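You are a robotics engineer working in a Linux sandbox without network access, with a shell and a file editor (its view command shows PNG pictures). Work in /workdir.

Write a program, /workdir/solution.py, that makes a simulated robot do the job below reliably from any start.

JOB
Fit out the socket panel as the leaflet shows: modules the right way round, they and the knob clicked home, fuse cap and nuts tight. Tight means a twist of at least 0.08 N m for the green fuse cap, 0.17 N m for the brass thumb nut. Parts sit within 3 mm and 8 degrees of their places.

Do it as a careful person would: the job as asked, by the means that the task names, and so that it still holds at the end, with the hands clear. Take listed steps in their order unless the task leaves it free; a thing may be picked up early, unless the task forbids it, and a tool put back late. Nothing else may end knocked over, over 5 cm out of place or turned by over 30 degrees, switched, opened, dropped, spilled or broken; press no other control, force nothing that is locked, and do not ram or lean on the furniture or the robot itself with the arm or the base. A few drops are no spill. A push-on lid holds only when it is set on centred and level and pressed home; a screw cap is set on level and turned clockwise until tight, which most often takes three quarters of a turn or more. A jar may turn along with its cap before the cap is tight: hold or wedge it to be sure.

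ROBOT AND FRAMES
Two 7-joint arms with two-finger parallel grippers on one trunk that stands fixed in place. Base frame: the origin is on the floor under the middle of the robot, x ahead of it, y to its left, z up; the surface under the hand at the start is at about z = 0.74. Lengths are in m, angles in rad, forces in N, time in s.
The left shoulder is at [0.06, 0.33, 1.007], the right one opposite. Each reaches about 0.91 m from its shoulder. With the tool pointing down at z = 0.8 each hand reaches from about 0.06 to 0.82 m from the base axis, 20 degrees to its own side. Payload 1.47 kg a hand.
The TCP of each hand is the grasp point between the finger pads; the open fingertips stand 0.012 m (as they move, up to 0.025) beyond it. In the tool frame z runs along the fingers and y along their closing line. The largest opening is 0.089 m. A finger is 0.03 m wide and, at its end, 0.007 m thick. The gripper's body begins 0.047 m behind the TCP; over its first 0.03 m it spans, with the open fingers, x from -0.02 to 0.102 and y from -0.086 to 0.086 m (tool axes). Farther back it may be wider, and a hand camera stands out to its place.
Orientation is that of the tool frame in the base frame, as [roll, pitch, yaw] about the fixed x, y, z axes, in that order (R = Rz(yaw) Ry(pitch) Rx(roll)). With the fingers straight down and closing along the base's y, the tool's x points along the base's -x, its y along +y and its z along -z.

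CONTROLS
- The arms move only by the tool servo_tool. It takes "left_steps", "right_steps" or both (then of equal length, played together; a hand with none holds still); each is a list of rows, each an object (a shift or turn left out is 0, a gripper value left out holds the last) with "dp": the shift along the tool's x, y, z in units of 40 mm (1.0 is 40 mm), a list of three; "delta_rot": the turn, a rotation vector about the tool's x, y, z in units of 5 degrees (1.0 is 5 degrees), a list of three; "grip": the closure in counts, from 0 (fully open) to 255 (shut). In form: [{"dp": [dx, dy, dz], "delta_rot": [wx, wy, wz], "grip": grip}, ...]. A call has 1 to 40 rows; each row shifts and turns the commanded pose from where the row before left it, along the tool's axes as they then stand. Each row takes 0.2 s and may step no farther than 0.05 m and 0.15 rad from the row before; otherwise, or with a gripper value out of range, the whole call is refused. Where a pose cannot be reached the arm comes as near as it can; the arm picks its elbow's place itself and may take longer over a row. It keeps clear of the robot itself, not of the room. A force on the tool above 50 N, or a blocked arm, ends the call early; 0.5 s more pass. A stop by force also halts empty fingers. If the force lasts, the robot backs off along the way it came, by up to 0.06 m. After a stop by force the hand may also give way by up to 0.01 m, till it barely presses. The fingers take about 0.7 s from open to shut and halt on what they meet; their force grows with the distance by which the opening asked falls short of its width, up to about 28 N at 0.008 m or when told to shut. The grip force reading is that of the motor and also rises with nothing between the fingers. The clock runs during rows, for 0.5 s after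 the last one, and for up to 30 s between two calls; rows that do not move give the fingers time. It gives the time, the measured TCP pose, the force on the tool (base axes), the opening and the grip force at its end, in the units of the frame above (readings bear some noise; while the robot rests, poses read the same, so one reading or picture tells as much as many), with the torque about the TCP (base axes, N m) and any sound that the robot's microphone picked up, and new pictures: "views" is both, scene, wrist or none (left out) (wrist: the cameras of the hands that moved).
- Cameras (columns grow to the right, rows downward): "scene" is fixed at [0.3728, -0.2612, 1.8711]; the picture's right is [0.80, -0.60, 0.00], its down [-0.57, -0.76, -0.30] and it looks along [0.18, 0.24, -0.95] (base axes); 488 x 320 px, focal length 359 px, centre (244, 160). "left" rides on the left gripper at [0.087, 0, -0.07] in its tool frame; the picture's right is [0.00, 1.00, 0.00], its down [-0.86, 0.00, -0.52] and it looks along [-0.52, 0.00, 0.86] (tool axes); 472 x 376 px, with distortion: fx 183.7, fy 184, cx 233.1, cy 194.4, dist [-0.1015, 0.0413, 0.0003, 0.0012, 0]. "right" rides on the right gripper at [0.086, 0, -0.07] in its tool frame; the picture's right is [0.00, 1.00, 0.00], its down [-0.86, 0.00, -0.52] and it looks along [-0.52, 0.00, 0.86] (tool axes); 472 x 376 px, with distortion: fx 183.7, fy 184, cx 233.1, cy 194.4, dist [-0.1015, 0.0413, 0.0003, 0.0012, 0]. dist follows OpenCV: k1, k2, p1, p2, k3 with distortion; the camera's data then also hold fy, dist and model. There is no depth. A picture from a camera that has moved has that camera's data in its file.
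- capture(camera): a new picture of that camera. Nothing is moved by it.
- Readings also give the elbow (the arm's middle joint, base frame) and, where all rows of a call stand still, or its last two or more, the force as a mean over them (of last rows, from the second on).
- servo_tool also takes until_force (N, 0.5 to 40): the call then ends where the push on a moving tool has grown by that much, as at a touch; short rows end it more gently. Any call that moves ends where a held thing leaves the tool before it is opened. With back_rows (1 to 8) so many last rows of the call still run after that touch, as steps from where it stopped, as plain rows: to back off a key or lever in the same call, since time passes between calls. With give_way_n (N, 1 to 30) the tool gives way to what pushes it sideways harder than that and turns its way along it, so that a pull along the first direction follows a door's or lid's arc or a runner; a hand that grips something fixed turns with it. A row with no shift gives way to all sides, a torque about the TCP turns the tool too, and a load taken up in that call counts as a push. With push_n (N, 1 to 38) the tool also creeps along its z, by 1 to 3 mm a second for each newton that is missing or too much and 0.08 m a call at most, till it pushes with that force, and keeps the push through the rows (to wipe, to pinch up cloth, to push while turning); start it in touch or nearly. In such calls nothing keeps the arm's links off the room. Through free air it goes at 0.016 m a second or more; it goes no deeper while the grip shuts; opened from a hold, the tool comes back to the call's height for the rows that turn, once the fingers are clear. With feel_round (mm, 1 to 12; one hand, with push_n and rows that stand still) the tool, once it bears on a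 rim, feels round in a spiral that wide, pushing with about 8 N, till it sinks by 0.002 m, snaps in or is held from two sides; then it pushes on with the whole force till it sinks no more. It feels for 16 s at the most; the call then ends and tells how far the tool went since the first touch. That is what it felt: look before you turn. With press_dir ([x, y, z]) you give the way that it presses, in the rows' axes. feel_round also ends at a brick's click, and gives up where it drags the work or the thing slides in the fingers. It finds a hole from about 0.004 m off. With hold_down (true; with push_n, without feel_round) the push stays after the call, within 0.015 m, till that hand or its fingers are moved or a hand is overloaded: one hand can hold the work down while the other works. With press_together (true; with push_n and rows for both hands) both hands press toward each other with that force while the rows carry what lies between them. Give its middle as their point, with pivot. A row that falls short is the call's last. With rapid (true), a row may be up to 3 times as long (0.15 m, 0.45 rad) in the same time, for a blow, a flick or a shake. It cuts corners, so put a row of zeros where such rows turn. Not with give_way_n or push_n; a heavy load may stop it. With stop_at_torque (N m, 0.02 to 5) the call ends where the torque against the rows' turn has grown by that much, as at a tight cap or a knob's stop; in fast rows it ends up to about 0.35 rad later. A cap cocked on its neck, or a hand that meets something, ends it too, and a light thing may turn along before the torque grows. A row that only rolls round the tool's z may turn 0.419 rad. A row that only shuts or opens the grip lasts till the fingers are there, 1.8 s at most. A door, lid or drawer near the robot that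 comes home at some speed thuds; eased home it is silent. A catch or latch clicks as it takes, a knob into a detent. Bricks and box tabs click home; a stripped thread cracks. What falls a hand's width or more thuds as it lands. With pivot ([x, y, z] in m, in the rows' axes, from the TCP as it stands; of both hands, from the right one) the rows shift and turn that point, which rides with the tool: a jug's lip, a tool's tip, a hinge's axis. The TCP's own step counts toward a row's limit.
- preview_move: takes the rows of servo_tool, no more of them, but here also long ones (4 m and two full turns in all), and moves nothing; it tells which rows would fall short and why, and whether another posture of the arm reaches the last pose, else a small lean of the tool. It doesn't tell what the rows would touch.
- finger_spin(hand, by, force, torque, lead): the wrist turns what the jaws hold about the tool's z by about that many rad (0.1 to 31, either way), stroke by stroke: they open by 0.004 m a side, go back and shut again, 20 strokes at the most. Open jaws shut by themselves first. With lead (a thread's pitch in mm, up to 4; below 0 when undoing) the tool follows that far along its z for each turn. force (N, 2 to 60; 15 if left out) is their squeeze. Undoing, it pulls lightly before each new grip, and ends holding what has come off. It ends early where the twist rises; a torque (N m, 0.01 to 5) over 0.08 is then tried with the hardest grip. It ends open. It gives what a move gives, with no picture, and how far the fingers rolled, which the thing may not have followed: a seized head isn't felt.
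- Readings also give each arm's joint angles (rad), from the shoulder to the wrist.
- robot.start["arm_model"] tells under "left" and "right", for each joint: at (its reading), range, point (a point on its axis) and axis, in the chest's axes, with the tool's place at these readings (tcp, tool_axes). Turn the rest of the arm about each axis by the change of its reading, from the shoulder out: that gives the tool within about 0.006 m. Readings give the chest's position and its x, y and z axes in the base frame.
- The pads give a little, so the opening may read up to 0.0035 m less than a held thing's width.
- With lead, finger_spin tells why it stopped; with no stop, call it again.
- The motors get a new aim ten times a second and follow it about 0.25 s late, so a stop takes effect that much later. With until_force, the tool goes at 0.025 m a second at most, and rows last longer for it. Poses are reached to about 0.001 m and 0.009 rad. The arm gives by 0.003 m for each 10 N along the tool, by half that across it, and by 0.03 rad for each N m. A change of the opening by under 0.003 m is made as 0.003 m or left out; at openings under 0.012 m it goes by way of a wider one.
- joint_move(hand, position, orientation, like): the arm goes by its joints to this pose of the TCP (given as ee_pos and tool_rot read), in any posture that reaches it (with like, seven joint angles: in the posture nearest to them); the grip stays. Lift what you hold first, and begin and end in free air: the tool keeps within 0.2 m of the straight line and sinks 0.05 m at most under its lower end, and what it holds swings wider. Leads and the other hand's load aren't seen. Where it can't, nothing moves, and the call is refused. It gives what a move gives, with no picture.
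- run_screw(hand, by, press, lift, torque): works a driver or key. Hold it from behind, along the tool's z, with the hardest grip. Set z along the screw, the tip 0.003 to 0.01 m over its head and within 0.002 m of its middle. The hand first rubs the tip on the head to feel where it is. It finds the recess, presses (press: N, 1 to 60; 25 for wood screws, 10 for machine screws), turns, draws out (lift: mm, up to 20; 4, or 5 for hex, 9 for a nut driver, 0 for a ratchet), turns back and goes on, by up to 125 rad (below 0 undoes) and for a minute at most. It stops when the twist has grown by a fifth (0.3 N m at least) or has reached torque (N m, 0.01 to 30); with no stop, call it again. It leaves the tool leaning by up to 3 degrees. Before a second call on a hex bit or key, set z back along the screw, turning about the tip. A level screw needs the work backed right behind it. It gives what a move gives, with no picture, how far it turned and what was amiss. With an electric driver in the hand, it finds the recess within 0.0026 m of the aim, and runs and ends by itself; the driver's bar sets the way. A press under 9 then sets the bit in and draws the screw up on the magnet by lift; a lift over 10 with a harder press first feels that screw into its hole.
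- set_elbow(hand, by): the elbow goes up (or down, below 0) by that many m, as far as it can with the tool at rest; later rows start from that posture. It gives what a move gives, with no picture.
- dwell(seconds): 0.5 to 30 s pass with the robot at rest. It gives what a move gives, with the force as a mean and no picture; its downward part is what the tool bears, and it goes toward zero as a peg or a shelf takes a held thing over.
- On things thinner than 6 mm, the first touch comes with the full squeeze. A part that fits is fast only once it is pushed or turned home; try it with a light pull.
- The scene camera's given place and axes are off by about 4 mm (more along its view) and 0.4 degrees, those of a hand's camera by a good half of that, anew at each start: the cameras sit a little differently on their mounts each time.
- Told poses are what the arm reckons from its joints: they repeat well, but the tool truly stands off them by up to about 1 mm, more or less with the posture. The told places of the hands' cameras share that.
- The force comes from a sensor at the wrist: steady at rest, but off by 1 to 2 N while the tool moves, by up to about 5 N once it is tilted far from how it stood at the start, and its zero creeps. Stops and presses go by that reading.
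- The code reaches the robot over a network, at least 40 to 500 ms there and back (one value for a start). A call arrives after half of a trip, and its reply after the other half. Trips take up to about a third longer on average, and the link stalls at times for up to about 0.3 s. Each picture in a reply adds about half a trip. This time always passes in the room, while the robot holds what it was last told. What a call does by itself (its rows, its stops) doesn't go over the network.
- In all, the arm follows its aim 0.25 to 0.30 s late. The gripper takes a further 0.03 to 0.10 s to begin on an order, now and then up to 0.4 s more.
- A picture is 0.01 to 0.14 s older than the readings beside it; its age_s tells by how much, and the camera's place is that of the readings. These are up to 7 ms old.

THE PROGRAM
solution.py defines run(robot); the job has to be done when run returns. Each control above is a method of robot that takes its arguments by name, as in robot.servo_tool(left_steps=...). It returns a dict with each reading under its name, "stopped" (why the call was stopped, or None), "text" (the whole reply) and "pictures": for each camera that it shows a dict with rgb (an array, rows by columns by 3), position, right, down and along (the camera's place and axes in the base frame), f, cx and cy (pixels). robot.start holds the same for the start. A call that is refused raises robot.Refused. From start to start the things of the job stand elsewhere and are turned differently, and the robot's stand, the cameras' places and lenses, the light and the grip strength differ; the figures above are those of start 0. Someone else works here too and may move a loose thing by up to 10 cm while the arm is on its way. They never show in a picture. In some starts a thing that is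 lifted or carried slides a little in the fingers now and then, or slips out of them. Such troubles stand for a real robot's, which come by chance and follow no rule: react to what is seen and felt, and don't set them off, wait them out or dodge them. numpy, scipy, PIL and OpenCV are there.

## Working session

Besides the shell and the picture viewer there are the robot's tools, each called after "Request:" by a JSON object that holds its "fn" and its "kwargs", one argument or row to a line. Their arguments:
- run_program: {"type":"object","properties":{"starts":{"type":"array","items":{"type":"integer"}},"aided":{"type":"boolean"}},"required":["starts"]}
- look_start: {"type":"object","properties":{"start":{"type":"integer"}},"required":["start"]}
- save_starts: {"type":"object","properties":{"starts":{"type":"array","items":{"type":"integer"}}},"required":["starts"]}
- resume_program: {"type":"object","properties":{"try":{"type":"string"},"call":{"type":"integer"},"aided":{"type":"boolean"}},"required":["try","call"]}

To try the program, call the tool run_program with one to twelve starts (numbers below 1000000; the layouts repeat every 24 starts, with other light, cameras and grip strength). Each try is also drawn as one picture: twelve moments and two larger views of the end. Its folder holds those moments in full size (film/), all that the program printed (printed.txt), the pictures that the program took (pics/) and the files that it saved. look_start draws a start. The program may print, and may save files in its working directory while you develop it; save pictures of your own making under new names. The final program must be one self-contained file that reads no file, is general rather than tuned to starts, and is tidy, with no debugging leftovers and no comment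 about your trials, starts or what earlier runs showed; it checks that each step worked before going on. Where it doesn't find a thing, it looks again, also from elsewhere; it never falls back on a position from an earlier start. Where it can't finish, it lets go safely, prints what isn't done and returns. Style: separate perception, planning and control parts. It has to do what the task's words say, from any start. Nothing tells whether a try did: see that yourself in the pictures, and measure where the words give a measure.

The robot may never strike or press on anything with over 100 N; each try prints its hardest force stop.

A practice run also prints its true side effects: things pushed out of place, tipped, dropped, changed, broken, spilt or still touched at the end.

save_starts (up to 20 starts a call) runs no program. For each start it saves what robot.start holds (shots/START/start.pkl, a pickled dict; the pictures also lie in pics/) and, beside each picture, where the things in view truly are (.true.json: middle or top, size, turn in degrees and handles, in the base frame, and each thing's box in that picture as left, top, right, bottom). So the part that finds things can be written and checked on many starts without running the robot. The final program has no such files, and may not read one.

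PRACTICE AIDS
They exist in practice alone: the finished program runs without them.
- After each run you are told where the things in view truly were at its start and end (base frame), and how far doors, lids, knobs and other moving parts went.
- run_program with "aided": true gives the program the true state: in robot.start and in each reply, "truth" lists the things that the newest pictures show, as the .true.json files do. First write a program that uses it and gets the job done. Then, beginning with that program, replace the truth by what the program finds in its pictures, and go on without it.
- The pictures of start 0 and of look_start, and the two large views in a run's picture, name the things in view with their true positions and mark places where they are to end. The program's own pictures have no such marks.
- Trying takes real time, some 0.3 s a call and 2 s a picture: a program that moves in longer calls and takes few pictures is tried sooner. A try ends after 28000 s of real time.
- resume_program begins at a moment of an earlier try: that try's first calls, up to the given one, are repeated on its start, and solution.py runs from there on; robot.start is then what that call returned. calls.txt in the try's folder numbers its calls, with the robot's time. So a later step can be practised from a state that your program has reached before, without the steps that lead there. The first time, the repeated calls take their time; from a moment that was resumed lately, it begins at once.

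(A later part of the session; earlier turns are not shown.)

```bash
cd /workdir && cat src/27_parts.py
```

```text
GOOD_MATCH, FAIR_MATCH = 0.32, 0.22
WARMTH, LIGHTNESS = (1, -1, 0), (0, 0, 1)  # weights of the colour traits


def colour_traits(colours):
    logs = np.log(np.asarray(colours) + 0.03)
    return np.stack([logs[..., 0] - logs[..., 1], logs[..., 2] - logs[..., 1], logs.mean(axis=-1)], axis=-1)


def likeness(kind, colours):
    """How much the colours, from 0 to 1, are those of the kind."""
    own = colour_traits(kind.colour)
    off = colour_traits(colours) - own
    tint = np.linalg.norm(off[..., :2], axis=-1) / (0.06 + 0.25 * np.linalg.norm(own[:2]))
    shade = np.minimum(off[..., 2], 0) / 0.13 if kind.colour == WHITE else off[..., 2] / 0.35
    return np.exp(-0.5 * (tint ** 2 + shade ** 2))


def likeness_at(kind, view, pixels):
    gain = sample(view.local_gain, pixels / 4) if kind.colour == WHITE else 1
    return likeness(kind, gain * view.colours(pixels))


def best_views(points, views, count=3):
    """The views that show the point, or the points, largest."""
    points, sizes = np.atleast_2d(points), {}
    for view in views:
        pixels = view.project(points)
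        sizes[view] = (view.inside(pixels, 12) & view.shows(points, pixels)) @ view.pixel_size(points) ** -2
    return sorted((view for view in views if sizes[view]), key=sizes.get, reverse=True)[:count]


def blend(points, views, measure):
    """The mean of measure(view, pixels) at the points, over the views that show them; close views count most."""
    total, weights = 0.0, 0.02
    for view in views:
        pixels = view.project(points)
        weight = view.is_open(pixels) * (MM / view.pixel_size(points)) ** 2
        total, weights = total + weight * measure(view, pixels), weights + weight
    return total / weights


def sightings(kind, views, grid, floor):
    """The places on the grid, best first, where a patch of the kind's colour and size lies over the floor."""
    points = grid.at_height(floor + 0.7 * kind.size[2])
    shares = blend(points, views, lambda view, pixels: likeness_at(kind, view, pixels))
    patches = ndimage.white_tophat(shares, size=round(0.07 / grid.cell))
    if kind.colour == WHITE:  # white hardly stands out from the bench top, but its dark marks do
        face = grid.at_height(floor + kind.face * MM)
        light = blend(face, views, lambda view, pixels: view.colours(pixels).mean(axis=-1))
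        around = ndimage.grey_closing(light, size=round(0.012 / grid.cell))
        patches += 5 * np.maximum(around - light - 0.2, 0) * (around > 0.8)
    patches = ndimage.gaussian_filter(patches, kind.size[:2].mean() / 4 / grid.cell)
    peaks = (patches == ndimage.maximum_filter(patches, size=round(0.022 / grid.cell))) & (patches > 0.1)
    return points[peaks][np.argsort(-patches[peaks])]


def resting(kind, R, centre, floor):
    """The pose of a part that is turned by R and rests on the floor, with its middle over centre."""
    p = centre - R @ kind.body.centre
    return Pose(R, (p[0], p[1], floor - (kind.shape.corners @ R[2]).min()))


def rests(kind):
    """The turns that give the kind's plain body all its different looks on a level top."""
    steps = np.arange(0, 180, 10) * DEG
    square = abs(kind.size[0] - kind.size[1]) < MM
    standing = [turn(yaw * EZ) for yaw in (steps[:1] if kind.round else steps[:9] if square else steps)]
    if kind is FUSE_STAND:
        return standing
    if kind is TIMER:  # face down, it stands or leans on its shaft
        standing += [R @ turn(np.pi * EX) for R in standing]
        standing += [turn(yaw * EZ) @ turn(tilt * DEG * EX) for yaw in steps for tilt in (-151, 151)]
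    return standing + [turn(yaw * EZ) @ turn(np.pi / 2 * EX) for yaw in steps]


def ways_round(kind):
    """The turns about its middle that leave the kind's plain body much the same."""
    if kind in (NUT, FUSE, FUSE_STAND):
        return [np.eye(3)]
    if kind.round:
        return [np.eye(3), turn(np.pi * EX)]
    return [Q for Q in Rotation.create_group("O").as_matrix().round()
            if np.abs(np.abs(Q) @ kind.size - kind.size).max() < 3 * MM]


def colour_match(kind, pose, views):
    """How much, from 0 to 1, the part's upper side has the kind's colour."""
    points = pose(kind.body.centre + (kind.body.points - kind.body.centre) * 0.75)
    points = points[points[:, 2] >= np.percentile(points[:, 2], 70) - 0.1 * MM]
    values = []
    for view in views:
        pixels = view.project(points)
        values.append(likeness_at(kind, view, pixels[view.shows(points, pixels)]))
    values = np.concatenate(values + [[]])
    return float(values.sum() / (len(values) + 1))


def face_evidence(kind, pose, views):
    """Above 0 where the views show the marks on the part's face, below 0 where they show it without them."""
    xy = np.mgrid[-20:21, -20:21].reshape(2, -1).T
    xy = xy[(np.abs(xy) <= kind.size[:2] / MM / 2 - 2.5).all(axis=1)]
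    pattern = sum(shade * np.clip(0.5 + (size / 2 - np.linalg.norm(xy - (x, y), axis=1)) / 2.5, 0, 1)
                  for x, y, size, shade in kind.marks)
    points = pose(np.c_[xy, np.full(len(xy), kind.face)] * MM)
    middle, evidence = points.mean(axis=0), 0.0
    channel = 0 if kind in (RED_SWITCH, TIMER) else 1  # their marks stand out most in the red channel
    shifts = 0.8 * np.mgrid[-1:2, -1:2].reshape(2, -1, 1).transpose(1, 2, 0)
    for view in views:
        facing = unit(view.eye - middle) @ pose.R[:, 2]
        pixels = view.project(points)
        shown = view.shows(points, pixels)
        if facing > 0.3 and shown.mean() > 0.8:
            if kind is TIMER:
                shown &= ~ROUND_THE_SHAFT.hides(pose.inverse()(points), pose.inverse()(view.eye))
            wanted = unit(pattern[shown] - pattern[shown].mean())
            seen = view.colours(pixels[shown] + shifts)[..., channel]
            contrast = np.hypot(seen.std(axis=1), 0.008 + 0.017 * seen.mean()) * np.sqrt(len(wanted))
            agreement = (seen @ wanted / contrast).max()
            evidence += (agreement - 0.35) * min(1.0, facing * (1.3 * MM / view.pixel_size(middle)) ** 2)
    return evidence


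def bore_evidence(kind, pose, views):
    """Above 0 where the views show a dark bore in the part's foot or a plain top, below 0 for the reverse."""
    evidence = 0.0
    for z, outward in ((0, -1), (kind.size[2] / MM, 1)):
        rings = pose([circle(size, z) for size in (0.4 * kind.bore, (kind.bore + kind.size[0] / MM) / 2)])
        middle = rings[0].mean(axis=0)
        for view in views:
            facing, pixels = outward * unit(view.eye - middle) @ pose.R[:, 2], view.project(rings)
            if facing > 0.45 and view.shows(rings[0], pixels[0]).all():
                inner, outer = np.median(view.colours(pixels).mean(axis=2), axis=1)
                plain = min(inner / np.clip(outer, 0.02, 1.2 * np.mean(kind.colour)), 1.0)
                evidence += outward * (plain - 0.62) * min(1.0, facing * (1.3 * MM / view.pixel_size(middle)) ** 2)
    return evidence


def outline_misfit(kind, pose, view):
    """By how many pixels one end of a coloured part is blunter or sharper than its shape would show."""
    drawn = view.project(pose(kind.shape.corners))
    spans = [np.arange(low - 3, high + 3, 0.25) for low, high in zip(drawn.min(axis=0), drawn.max(axis=0))]
    pixels = np.dstack(np.meshgrid(*spans))
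    seen = pixels[ndimage.binary_opening(likeness_at(kind, view, pixels) > 0.2, iterations=2)]
    if len(seen) == 0:
        return 0.0
    ways = circle(2000, 0, count=32)[:, :2].T
    gaps = np.fft.rfft((seen @ ways).max(axis=0) - (drawn @ ways).max(axis=0)) / 16
    return float(np.linalg.norm(gaps[3:8:2]))


def settle(kind, pose, views, shape=None):
    shape = shape or kind.shape
    return fit_pose(shape, pose, views, level_spread(2 * MM, 5 * DEG), (2.5, 1.5, 1.2))


def orient(part):
    """Decides from the part's views which way round it is; face down only once all other faces look blank."""
    kind, floor = part.kind, part.corners[:, 2].min()
    views = best_views(part.centre, part.views, 8)
    options = []
    for Q in ways_round(kind):
        pose = settle(kind, resting(kind, part.pose.R @ Q, part.centre, floor), views[:3])
        if kind.marks:
            evidence = -0.25 if pose.R[2, 2] < -0.5 else face_evidence(kind, pose, views) + 0.02 * pose.R[2, 2]
        elif kind.bore:
            evidence = bore_evidence(kind, pose, views)
        else:
            evidence = -sum(outline_misfit(kind, pose, view) * (0.8 * MM / view.pixel_size(part.centre)) ** 2
                            for view in views[:3]) / 3
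        options.append((evidence, pose))
    options.sort(key=lambda option: -option[0])
    part.pose = options[0][1]
    lead = options[0][0] - options[1][0] if len(options) > 1 else np.inf
    part.sure = lead > 0.2 and (options[0][0] > 0.2 or not kind.marks)


def part_match(kind, pose, views):
    return edge_match(kind.body, pose, views) * np.sqrt(colour_match(kind, pose, views))


def examine(kind, place, views, floor, follow=True):
    """The part of this kind that best explains what the views show at the place, or just beside it."""
    near = best_views(place, views)
    if not near:
        return None
    radius = 1.5 * MM * round(kind.size.max() / (4 * MM))
    tries = [slide_search(kind.body, resting(kind, R, place, floor), near, radius, 1.5 * MM) for R in rests(kind)]
    tries.sort(key=lambda t: -t[0])
    poses = [settle(kind, pose, near, kind.body) for _, pose in tries[:8 if tries[0][0] > 0.2 else 1]]
    matches = [part_match(kind, pose, near) for pose in poses]
    found = [Part(kind, poses[int(np.argmax(matches))], max(matches), views=list(views))]
    if follow and found[0].match > 0.17 and np.linalg.norm((found[0].centre - place)[:2]) > 0.5 * radius:
        found.append(examine(kind, found[0].centre, views, floor, False))
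    return max(filter(None, found), key=lambda part: part.match)


def fit_any_way(shape, starts, views, radius, ways, count):
    """Poses for a shape that may lie tilted: the starts that slide into place best, each fitted freely."""
    tries = sorted((slide_search(shape, start, views, radius, ways=ways) for start in starts), key=lambda t: -t[0])
    spread = np.repeat([4 * MM, 20 * DEG], 3)
    return [fit_pose(shape, pose, views, spread, (5, 4, 3, 3, 2, 2, 1.5)) for _, pose in tries[:count]]


def examine_perched(kind, place, views):
    """The part of this kind that best explains the views, with its middle near the place and turned any way."""
    turns = rests(kind) + list(Rotation.random(40 if kind.round else 160, random_state=0).as_matrix())
    starts = [Pose(R, place - R @ kind.body.centre) for R in turns]
    poses = fit_any_way(kind.body, starts, views, 12 * MM, (EX, EY, EZ), 16)
    matches = [part_match(kind, pose, views) for pose in poses]
    return Part(kind, poses[int(np.argmax(matches))], max(matches), True, perched=True)


def plate_match(kind, pose, views):
    rails = pose([(x * (kind.size[0] / 2 - 3 * MM), y, 4 * MM) for x in (-1, 1) for y in np.linspace(-0.2, 0.2, 40)])
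    colour = np.mean(blend(rails, views, lambda view, pixels: likeness_at(kind, view, pixels)))
    return edge_match(kind.shape, pose, views) * min(1.0, colour / 0.2)


def find_plate(kind, views, floors, others):
    """The plate of this kind, lying on one of the floors or else perched, or None. others are plates that are known."""
    masks = {view: np.float32(likeness(kind, view.colours()) * ~view.covered_by(others, 2)) for view in views}

    def roughs(z):
        rough = find_slab(views, masks, kind.shape, kind.windows, z)
        return [rough * level_pose(0, 0, z - kind.size[2], yaw) for yaw in (0, np.pi)]

    def lies_flat(pose):
        lowest = np.sort(pose(kind.body.corners)[:, 2])[:4]
        return any(np.abs(lowest - floor).max() < 2.5 * MM for floor in floors)

    starts = [rough.shifted((floor - floors[0]) * EZ) for rough in roughs(floors[0] + kind.size[2]) for floor in floors]
    near = best_views(starts[0](kind.skin), views, 5)
    poses = [settle_slab(kind.shape, start, near) for start in starts]
    found = [Part(kind, pose, plate_match(kind, pose, near), True) for pose in poses]
    if max(plate.match for plate in found) < 0.6:
        for z in TABLE_Z + np.arange(14, 65, 12) * MM:
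            starts = [rough * Pose(turn(np.array([pitch, roll, 0]) * DEG)) for rough in roughs(z)
                      for pitch in (-4, 0, 4) for roll in range(-80, 81, 20)]
            near = best_views(starts[0](kind.skin), views, 5)
            found += [Part(kind, pose, plate_match(kind, pose, near) - 0.08, True, perched=True)
                      for pose in fit_any_way(kind.shape, starts, near, 24 * MM, (EX, EY), 5) if not lies_flat(pose)]
    plate = max(found, key=lambda plate: plate.match)
    if plate.pose.R[2, 2] < 0:
        plate.pose = plate.pose.turned(turn(np.pi * plate.pose.R[:, 1]), plate.centre)
    return plate if plate.match > 0.33 else None


def trait_map(views, points, known, weights, limit):
    """A weighted sum of the colour traits at the points, kept within limit, with the known shapes blanked."""
    def measure(view, pixels):
        traits = colour_traits(view.colours()) * ~view.covered_by(known, 2)[..., None]
        return sample(np.clip(traits @ np.float32(weights), -limit, limit), pixels)

    return np.float32(blend(points, views, measure))


def find_standing_fuse(views, grid, known, bare):
    """What looks most like the fuse standing on a bare cell of the grid: a bluish top over a dark foot."""
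    dips = []
    for z, weights, limit, size in ((2 * MM, LIGHTNESS, 1.0, 0.02), (31.5 * MM, WARMTH, 0.15, 0.011)):
        image = trait_map(views, grid.at_height(TABLE_Z + z), known, weights, limit)
        image = ndimage.gaussian_filter(image, 1.5 * MM / grid.cell)
        width = 2 * round(size / grid.cell / 2) + 1
        dips.append(np.minimum(*(ndimage.black_tophat(image, size) for size in ((1, width), (width, 1)))))
    match = bare * np.sqrt(np.minimum(dips[0], 6 * dips[1]) * np.minimum(dips[1], dips[0]))
    at = np.unravel_index(match.argmax(), grid.shape)
    return Part(FUSE, level_pose(*grid.xy[at], TABLE_Z), np.tanh(6 * match[at]), True, list(views))


def find_lying_fuse(views, grid, known, bare):
    """What looks most like the fuse lying on a bare cell of the grid: a light cream middle between bluish ends."""
    def mean(image, weights):
        return cv2.filter2D(image, -1, weights / weights.sum())

    points, found = grid.at_height(TABLE_Z + 4 * MM), []
    tint, light = trait_map(views, points, known, WARMTH, 0.15), trait_map(views, points, known, LIGHTNESS, 2.0)
    reach = round(0.022 / grid.cell)
    offsets = np.dstack(np.mgrid[-reach:reach + 1, -reach:reach + 1]) * grid.cell / MM
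    for yaw in np.arange(0, 180, 3) * DEG:
        along, across = np.moveaxis(offsets @ turn(yaw * EZ)[:2, :2], -1, 0)
        window = (abs(along) < 20) & (abs(across) < 9)
        rod = np.interp(abs(along), (8, 10, 15, 17), (1, -0.7, -0.7, 0)) * np.interp(abs(across), (1.5, 4), (1, 0))
        level, square = mean(tint, window), mean(tint ** 2, window)
        pattern = window * (rod - rod[window].mean()) / rod[window].std() / window.sum()
        match = cv2.filter2D(tint, -1, pattern) / np.sqrt(np.maximum(square - level ** 2, 0) + 0.02 ** 2)
        for way in (-1, 1):
            match -= np.clip(0.12 + 3 * (mean(tint, np.maximum(-rod, 0) * (along * way > 0)) - level), 0, 1)
        flanks = window & (abs(along) < 10) & (abs(across) > 4)
        match -= np.clip(0.2 - 2 * (mean(light, np.maximum(rod, 0)) - mean(light, flanks)), 0, 1)
        at = np.unravel_index((bare * match).argmax(), grid.shape)
        pose = resting(FUSE, turn(yaw * EZ) @ turn(np.pi / 2 * EY), np.r_[grid.xy[at], 0], TABLE_Z)
        found.append(Part(FUSE, pose, bare[at] * match[at] - 0.08, True, list(views)))
    return max(found, key=lambda part: part.match)


def find_again(part, view, known=()):
    """Fits the part anew, near where it was among the known shapes; tells whether the view shows it there."""
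    kind, views = part.kind, [view]
    shape = kind.shape if part.sure else kind.body

    def merit(pose):
        marks = face_evidence(kind, pose, views) if kind.marks and part.sure else 0
        moved = np.linalg.norm(pose(shape.centre) - part.pose(shape.centre))
        return edge_match(shape, pose, views) + 0.3 * marks - 5 * moved + (colour_match(kind, pose, views) > 0.08)

    if kind in PLATES:
        pose = settle_slab(kind.shape, part.pose, views)
        there = edge_match(kind.shape, pose, views) > 0.4
    elif kind is FUSE:
        grid = Grid(0.7 * MM, part.centre[:2] - 0.035, part.centre[:2] + 0.035)
        finder = find_standing_fuse if part.upright else find_lying_fuse
        found = finder(part.views + views, grid, known, np.linalg.norm(grid.xy - part.centre[:2], axis=2) < 0.012)
        pose = max((found.pose, found.pose.turned(turn(np.pi * EZ), found.centre)),
                   key=lambda pose: pose.R[:, 2] @ part.pose.R[:, 2])
        there = found.match > 0.15 and np.linalg.norm(pose.p - part.pose.p) < 7 * MM
    else:
        turns = (0,) if kind.round and part.upright else (-12, -6, 0, 6, 12)
        starts = [slide_search(shape, part.pose.turned(turn(yaw * DEG * EZ), part.centre), views, 20 * MM, 1.2 * MM)[1]
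                  for yaw in turns]
        pose = max((settle(kind, start, views, shape) for start in starts + [part.pose]), key=merit)
        edges = max(edge_match(kind.body, pose, views), edge_match(shape, pose, views))
        there = edges > 0.35 and colour_match(kind, pose, views) > 0.08
        if kind.round and part.upright:
            pose = Pose(part.pose.R, pose.p)
    if there:
        part.pose = pose
        part.views.append(view)
    return there


def find_held(kind, expected, view):
    """The pose of a held part, which may have slid down between the pads; a plate may also have turned there.

    One view does not tell a slide from a shift toward the camera's side, and of the two a slide is likelier.
    """
    if kind is FUSE:  # its metal ends hardly show between the fingers
        return expected
    axes = view.tool.R
    shifts, turns = ((2, 0.4, 0.5), (0.4, 2, 0.4)) if kind in PLATES else ((1.5, 0.3, 0.01), (0.01, 0.01, 0.01))
    spread = np.r_[np.multiply(shifts, MM), np.multiply(turns, DEG)]
    moves = [x * MM * axes[:, 0] for x in range(-3, 2)] + [-slid * MM * EZ for slid in range(2, 13)]
    merits = [edge_match(kind.shape, expected.shifted(move), [view], soft=True) - 5 * np.linalg.norm(move)
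              - 0.035 * (move[2] < -1.9 * MM) for move in moves]
    return fit_pose(kind.shape, expected.shifted(moves[np.argmax(merits)]), [view], spread, axes=axes)


def clutter_heights(views, known, grid):
    """How high things reach that are neither the bench top nor among the known shapes."""
    masks = []
    for view in views:
        traits = colour_traits(cv2.GaussianBlur(view.colours(), (0, 0), 1))
        edges = view.steepness() > 5 * view.noise
        mask = np.uint8((np.linalg.norm(traits[..., :2], axis=2) > 0.13) | (traits[..., 2] < -0.8) | edges)
        mask[view.covered_by(known, 3)] = 0
        masks.append(cv2.morphologyEx(mask, cv2.MORPH_CLOSE, np.ones((13, 13), np.uint8)).astype(np.float32))
    heights, step = np.full(grid.shape, TABLE_Z), 12 * MM
    solid = np.ones(grid.shape, bool)
    for level in range(16):
        points = grid.at_height(TABLE_Z + (level + 0.5) * step)[solid]
        seen, covered = np.zeros(len(points)), np.zeros(len(points))
        for view, mask in zip(views, masks):
            pixels = view.project(points)
            shown = view.is_open(pixels) * (MM / view.pixel_size(points)) ** 2
            seen += shown
            covered += shown * sample(mask, pixels)
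        solid[solid] = (covered >= 0.75 * seen) & ((seen > 0) | (level > 0))
        heights[solid] += step
        if not solid.any():
            break
    return np.where(solid, 1.05, heights)
```

```bash
cd /workdir && cat src/29_bench.py src/40_control.py
```

```text
# The free part of the bench top, in the panel's frame: a wall bounds it on the right.
BENCH_LOW, BENCH_HIGH = np.array([-0.32, -0.595]), np.array([0.48, 0.95])
MAP = Grid(2 * MM, (0.1, -0.85), (1.15, 1.15))


class Bench:
    """What is known of the bench: the panel with what is fitted to it, the loose parts, and the rest."""

    def __init__(self, panel):
        self.panel = panel
        self.fitted, self.loose, self.fixtures = [], [], []
        self.misses = []  # the kinds and places at which a close look did not bear a sighting out
        self.rack, self.fuse_in_stand = None, True
        far, left, _ = np.moveaxis(panel.inverse()(MAP.at_height(TABLE_Z)), -1, 0)
        self.on_bench = far > BENCH_LOW[0]
        self.middle_area = np.abs(left) < 0.31
        self.leaflet_area = self.middle_area & (far > 0.27)
        out_of_sight = (left > 0.72) & (far > -0.04)
        self.walls = np.select([left < BENCH_LOW[1], out_of_sight], [2.0, 1.0], TABLE_Z)
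        self._set_clutter(TABLE_Z + 0.06 + 0.05 * (left > 0.45))

    def _set_clutter(self, heights):
        """The leaflet leans back as a ramp from its foot on; seen against it, low things seem tall."""
        heights = np.where(self.middle_area, np.minimum(heights, TABLE_Z + 0.06), heights)
        behind = np.logical_or.accumulate(self.leaflet_area & (heights > TABLE_Z + MM), axis=0)
        behind = ndimage.binary_opening(behind, np.ones((1, round(0.04 / MAP.cell))))
        ramp = TABLE_Z + 0.01 + 2.7 * MAP.cell * behind.cumsum(axis=0)
        self.clutter = np.where(behind, ramp, np.where(self.on_bench, heights, TABLE_Z)).astype(np.float32)

    def assembly(self):
        """The shapes of the panel and of what is fitted to it, with their poses in the panel's frame."""
        return [(PANEL, Pose()), (PANEL_FITTINGS, Pose())] + [(kind.shape, pose) for kind, pose in self.fitted]

    def shapes(self, without=None):
        return ([(shape, self.panel * pose) for shape, pose in self.assembly()] + self.fixtures
                + [(part.kind.shape, part.pose) for part in self.loose if part is not without])

    def heights(self, without=None):
        """The height of all known things over each cell of the map."""
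        heights = self.walls.astype(np.float32)
        tops = [pose(solid.corners) for shape, pose in self.shapes(without) for solid in shape.solids]
        for corners in sorted(tops, key=lambda c: c[:, 2].max()):
            cv2.fillConvexPoly(heights, MAP.outline(corners), float(corners[:, 2].max()), shift=4)
        return heights

    def view_of(self, part, view):
        """The view, knowing of the things that stand between its camera and the part."""
        around = part.centre + (part.pose(part.kind.skin) - part.centre) * (1.6, 1.6, 1)
        return view.behind([(shape, pose) for shape, pose in self.shapes(part) if shape is not RACK and any(
            solid.hides(pose.inverse()(around), pose.inverse()(view.eye)).any() for solid in shape.solids)])

    def of_kind(self, kind):
        return [part for part in self.loose if part.kind is kind]

    def sees_fuse_in_stand(self, views):
        for stand in self.of_kind(FUSE_STAND):
            pose = stand.pose * FUSE_IN_STAND
            near = [view.behind([(FUSE_STAND.body, stand.pose)]) for view in best_views(pose(FUSE.shape.high), views)]
            self.fuse_in_stand = slide_search(FUSE.body, pose, near, MM, MM)[0] > 0.26
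        return self.fuse_in_stand

    def _grid(self, cell):
        """A grid over the free part of the bench, and the heights of the known things on it."""
        grid = Grid(cell, self.panel.p[:2] + BENCH_LOW, self.panel.p[:2] + BENCH_HIGH)
        return grid, self.heights()[MAP.index(grid.xy)]

    def _is_new(self, part):
        """Whether the part is not one of the known ones, nor inside one; a thick part may lie in a plate's window."""
        thickness = part.kind.size.min()
        for other in self.loose + [Part(kind, self.panel * pose) for kind, pose in self.fitted]:
            if other.kind is part.kind and np.linalg.norm(other.centre - part.centre) < 22 * MM:
                return False
            outside = (other.kind.solids[0].planes @ np.r_[other.pose.inverse()(part.centre), 1]).max()
            if outside < 0.3 * thickness and not (other.kind in PLATES and thickness > other.kind.size[2]):
                return False
        return True

    def find_parts(self, wanted, views, near, radius, least=GOOD_MATCH):
        """Adds what the views show of the wanted parts within radius of near; tells whether they show any.

        wanted maps each kind to its number; least is the match that a part needs. Pale parts are not looked for
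        on the leaflet.
        """
        def possible(kind, places):
            far, left, _ = np.moveaxis(self.panel.inverse()(places), -1, 0)
            cells, off_its_pictures = MAP.index(places), (far < 0.31) | (np.abs(left) > 0.15)
            low = self.clutter[cells] < TABLE_Z + np.where(left < 0.52, 0.115, MM)  # other kits stand to the left
            free = np.where(self.leaflet_area[cells], off_its_pictures & (min(kind.colour) < 1), low)
            return free & (np.linalg.norm((places - near)[..., :2], axis=-1) < radius)

        (grid, heights), found, known = self._grid(2.5 * MM), [], len(self.loose)
        for kind in wanted:
            if kind in PLATES:
                others = [known for known in self.shapes() if any(known[0] is plate.shape for plate in PLATES)]
                found.append(find_plate(kind, views, (TABLE_Z + RACK.high[2], TABLE_Z), others))
            elif kind is FUSE:
                fine, tops = self._grid(1.5 * MM)
                bare = np.maximum(tops, self.clutter[MAP.index(fine.xy)]) < TABLE_Z + MM
                bare &= possible(kind, fine.at_height(TABLE_Z))
                found += [finder(views, fine, self.shapes(), bare) for finder in (find_lying_fuse, find_standing_fuse)]
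            else:
                places = [place for place in sightings(kind, views, grid, TABLE_Z)
                          if heights[grid.index(place)] < place[2] and possible(kind, place)]
                found += [examine(kind, place, views, TABLE_Z) for place in places[:60]]
        found = [part for part in found if part and part.match > FAIR_MATCH]
        for part in found:
            if not part.sure:
                orient(part)
            misses = sum(kind is part.kind and np.linalg.norm(at - part.centre) < 0.02 for kind, at in self.misses)
            part.match += (GOOD_MATCH - FAIR_MATCH) * (bool(part.sure and part.kind.marks) - 0.4 * misses)
        for part in sorted(found, key=lambda part: -part.match):
            if part.match > least and self._is_new(part) and len(self.of_kind(part.kind)) < wanted[part.kind]:
                self.loose.append(part)
        return len(self.loose) > known

    def perches(self, kind, views, near):
        """Parts of the kind as they seem to lie on or beside the known things about the point near, best first."""
        grid, heights = self._grid(2 * MM)
        beside = ndimage.maximum_filter(heights, round(0.05 / grid.cell))
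        tiles = (np.indices(grid.shape) % 6 == 0).all(axis=0) & (beside > TABLE_Z + MM) & (beside < 1)
        floors = heights, ndimage.maximum_filter(heights, round(kind.size.min() / grid.cell))
        places = np.unique(np.vstack([np.dstack([grid.xy, floor])[tiles] for floor in floors]), axis=0)
        masks = {view: cv2.GaussianBlur(np.float32(likeness(kind, view.colours())), (0, 0), 2) for view in views}
        shares = blend(places + 0.7 * kind.size.min() * EZ, views, lambda view, pixels: sample(masks[view], pixels))
        ranks = np.minimum(shares, 0.3) - 1.5 * np.linalg.norm((places - near)[:, :2], axis=1)
        places = [places[k] for k in np.argsort(-ranks) if shares[k] > 0.08][:60]
        found = [examine(kind, place + 0.5 * kind.size.min() * EZ, views, place[2]) for place in places]
        best = []
        for part in sorted((part for part in found if part), key=lambda part: -part.match):
            if self._is_new(part) and all(np.linalg.norm(part.centre - other.centre) > 0.025 for other in best):
                best.append(part)
        return best

    def find_perched(self, guess, views):
        """Adds the part that close views show perched about where the guess is; tells whether they do."""
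        part = examine_perched(guess.kind, guess.centre, [self.view_of(guess, view) for view in views])
        if part.match > 0.28 and self._is_new(part):
            self.loose.append(part)
        return part in self.loose

    def find_surroundings(self, views):
        """Places the rack under the narrow plate and maps whatever else stands on the bench."""
        for plate in self.of_kind(NARROW_PLATE):
            self.rack = level_pose(*plate.pose.p[:2], TABLE_Z, heading(plate.pose.R[:, 0]))
            self.fixtures.append((RACK, self.rack))
        coarse = Grid(4 * MM, MAP.low, MAP.xy[-1, -1] + MM)
        heights = ndimage.grey_opening(clutter_heights(views, self.shapes(), coarse), size=3)
        self._set_clutter(heights[coarse.index(MAP.xy)])

    def locate_panel(self, view, near, radius):
        """The panel's pose as one close view shows it around a point, which is given in the panel's frame."""
        shape = Shape.joined(self.assembly()[:1] + self.assembly()[2:], near, radius)
        return fit_pose(shape, self.panel, [view], level_spread(1.5 * MM, 0.3 * DEG))


# ======================================================================================================
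# Control
# ======================================================================================================

STILL = {"dp": [0, 0, 0]}


class Mishap(Exception):
    """Something has not gone as planned; the step may be tried again."""


class Arm:
    """One arm. aim is the pose that it has been asked for, pose the one that it reads."""

    def __init__(self, robot, side):
        self.robot, self.side = robot, side
        self.mount, self.camera = np.zeros(6), None
        self.parked, self.heard = False, ""
        self._read(robot.start)
        self.aim = self.pose
        self.chain = Chain(robot.start, side, self.pose)
        self.start_view = self._view(robot.start)

    def _read(self, reply):
        angles, place = reply[self.side + "_tool_rot"], reply[self.side + "_ee_pos"]
        self.pose = Pose(Rotation.from_euler("xyz", angles).as_matrix(), place)
        self.joints = np.array(reply[self.side + "_joint angles"])
        self.opening = reply[self.side + "_gripper_width"]
        self.heard += " " + str(reply.get("heard", ""))
        self.stopped = reply["stopped"]
        self.parked = False
        if self.stopped:
            self.aim = self.pose

    def _view(self, reply):
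        view = View(reply["pictures"][self.side], self.mount, self.pose, self.opening)
        self.camera = self.pose.inverse() * view.pose
        return view

    def _stop(self):
        return Mishap(f"the {self.side} arm was {self.stopped.split(';')[0]}")

    def look(self):
        return self._view(self.robot.capture(camera=self.side))

    def rows(self, rows, **options):
        """Plays the rows; tells whether they ran to their end."""
        for first in range(0, len(rows), 40):
            self._read(self.robot.servo_tool(**{self.side + "_steps": rows[first:first + 40]}, **options))
            if self.stopped:
                return False
        return True

    def _straight(self, goal, step=0.04):
        """The rows that take the aim straight to the goal."""
        change, self.aim = self.aim.inverse() * goal, goal
        turning = turn_vector(change.R)
        count = int(max(np.linalg.norm(change.p) / step, np.linalg.norm(turning) / 0.13)) + 1
        return [{"dp": (turn(-k * turning / count) @ change.p / count / 0.04).tolist(),
                 "delta_rot": (turning / count / (5 * DEG)).tolist()} for k in range(count)]

    def _rolling(self, angle, step=0.4):
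        """The rows that roll the aim about the tool's z."""
        self.aim, count = self.aim * Pose(turn(angle * EZ)), int(abs(angle) / step) + 1
        return [{"delta_rot": [0, 0, angle / count / (5 * DEG)]}] * count

    def go(self, goal, step=0.04, rest=0, **options):
        """Moves straight to the goal; tells whether it came there without a stop."""
        return self.rows(self._straight(goal, step) + [STILL] * rest, **options)

    def move(self, goal, **options):
        if not self.go(goal, **options):
            raise self._stop()

    def rise(self, by=HOVER):
        self.move(self.aim.shifted(by * EZ), step=0.02)

    def _joint_move(self, pose, joints, splits=2):
        """One move by the joints; where the robot refuses it, it is made in two halves."""
        try:
            self.aim = pose
            self._read(self.robot.joint_move(hand=self.side, position=pose.p.tolist(), like=joints.tolist(),
                                             orientation=Rotation.from_matrix(pose.R).as_euler("xyz").tolist()))
        except self.robot.Refused as refusal:
            self.aim = self.pose
            if not splits:
                raise Mishap(f"the {self.side} arm refused a move: {refusal}") from None
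            halfway = (self.joints + joints) / 2
            self._joint_move(self.chain.follow(halfway)[0], halfway, splits - 1)
            if not self.stopped:
                self._joint_move(pose, joints, splits - 1)

    def swing(self, goal, joints):
        """Goes to the goal by the joints, to end in this posture. If something is in the way, it goes back."""
        before = self.pose, self.joints
        self._joint_move(goal, joints)
        if self.stopped:
            stop = self._stop()
            if "left the tool" not in self.stopped:
                self._joint_move(*before)
            raise stop

    def trim(self, goal, shift=1.3 * MM, angle=0.7 * DEG, tries=2):
        """Takes out what the arm stands off the goal."""
        def off_by(most_shift, most_angle):
            return (np.linalg.norm((self.pose.p - goal.p) * (1, 1, 0.5)) > most_shift
                    or np.linalg.norm(turn_vector(self.pose.R.T @ goal.R)) > most_angle)

        for _ in range(tries):
            if off_by(shift, angle):
                self.aim = self.pose
                self.move(goal, rest=1)
        if off_by(4 * MM, 3 * DEG):
            self.aim = self.pose
            raise Mishap(f"the {self.side} arm falls short of its goal")

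    def feel_down(self, goal, force=4, step=4 * MM):
        """Goes to the goal unless it touches something first; tells whether it did touch."""
        if self.go(goal, step=step, until_force=force):
            return False
        if "force" not in self.stopped:
            raise self._stop()
        return True

    def _push(self, seconds, **options):
        down = self.pose.R.T @ -EZ
        self.rows([STILL] * round(seconds / 0.2), press_dir=down.round(4).tolist(), **options)
        self.aim = self.pose

    def feel_in(self, force, radius):
        """Feels round on a rim until the held part sinks in."""
        self._push(1, push_n=force, feel_round=radius)
        if not self.stopped:
            self.ease_off()

    def press(self, force, seconds):
        """Presses down, giving way to all sides."""
        self._push(seconds, push_n=force, give_way_n=min(force, 2))

    def ease_off(self):
        self.press(1, 1.6)

    def set_opening(self, opening):
        self.rows([{"grip": closure(opening)}])

    def reach_round(self, goal, opening, lift):
        """Opens the fingers and rolls them, lifted, to the goal; tells whether they came there."""
        back = twist(self.side, self.aim) - twist(self.side, goal)
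        rows = [{"grip": closure(opening)}] + self._straight(goal.shifted(lift * EZ) * Pose(turn(-back * EZ)))
        return self.rows(rows + [STILL] + self._rolling(back) + self._straight(goal) + [STILL])

    def wring(self, angle, sink, step, torque):
        """Shuts the fingers and rolls them clockwise; gives how far, and whether the twist has risen to torque.

        Both are done in one call, so that the twist counts from its reading with the fingers open.
        """
        before = twist(self.side, self.pose)
        rows = [{"grip": closure(0)}] + self._straight(self.aim.shifted(-sink * EZ)) + self._rolling(angle, step)
        self.rows(rows, stop_at_torque=torque)
        return before - twist(self.side, self.pose), "torque" in (self.stopped or "")


def closure(opening):
    return int(np.clip(round(255 * (1 - opening / FULL_OPENING)), 0, 255))
```

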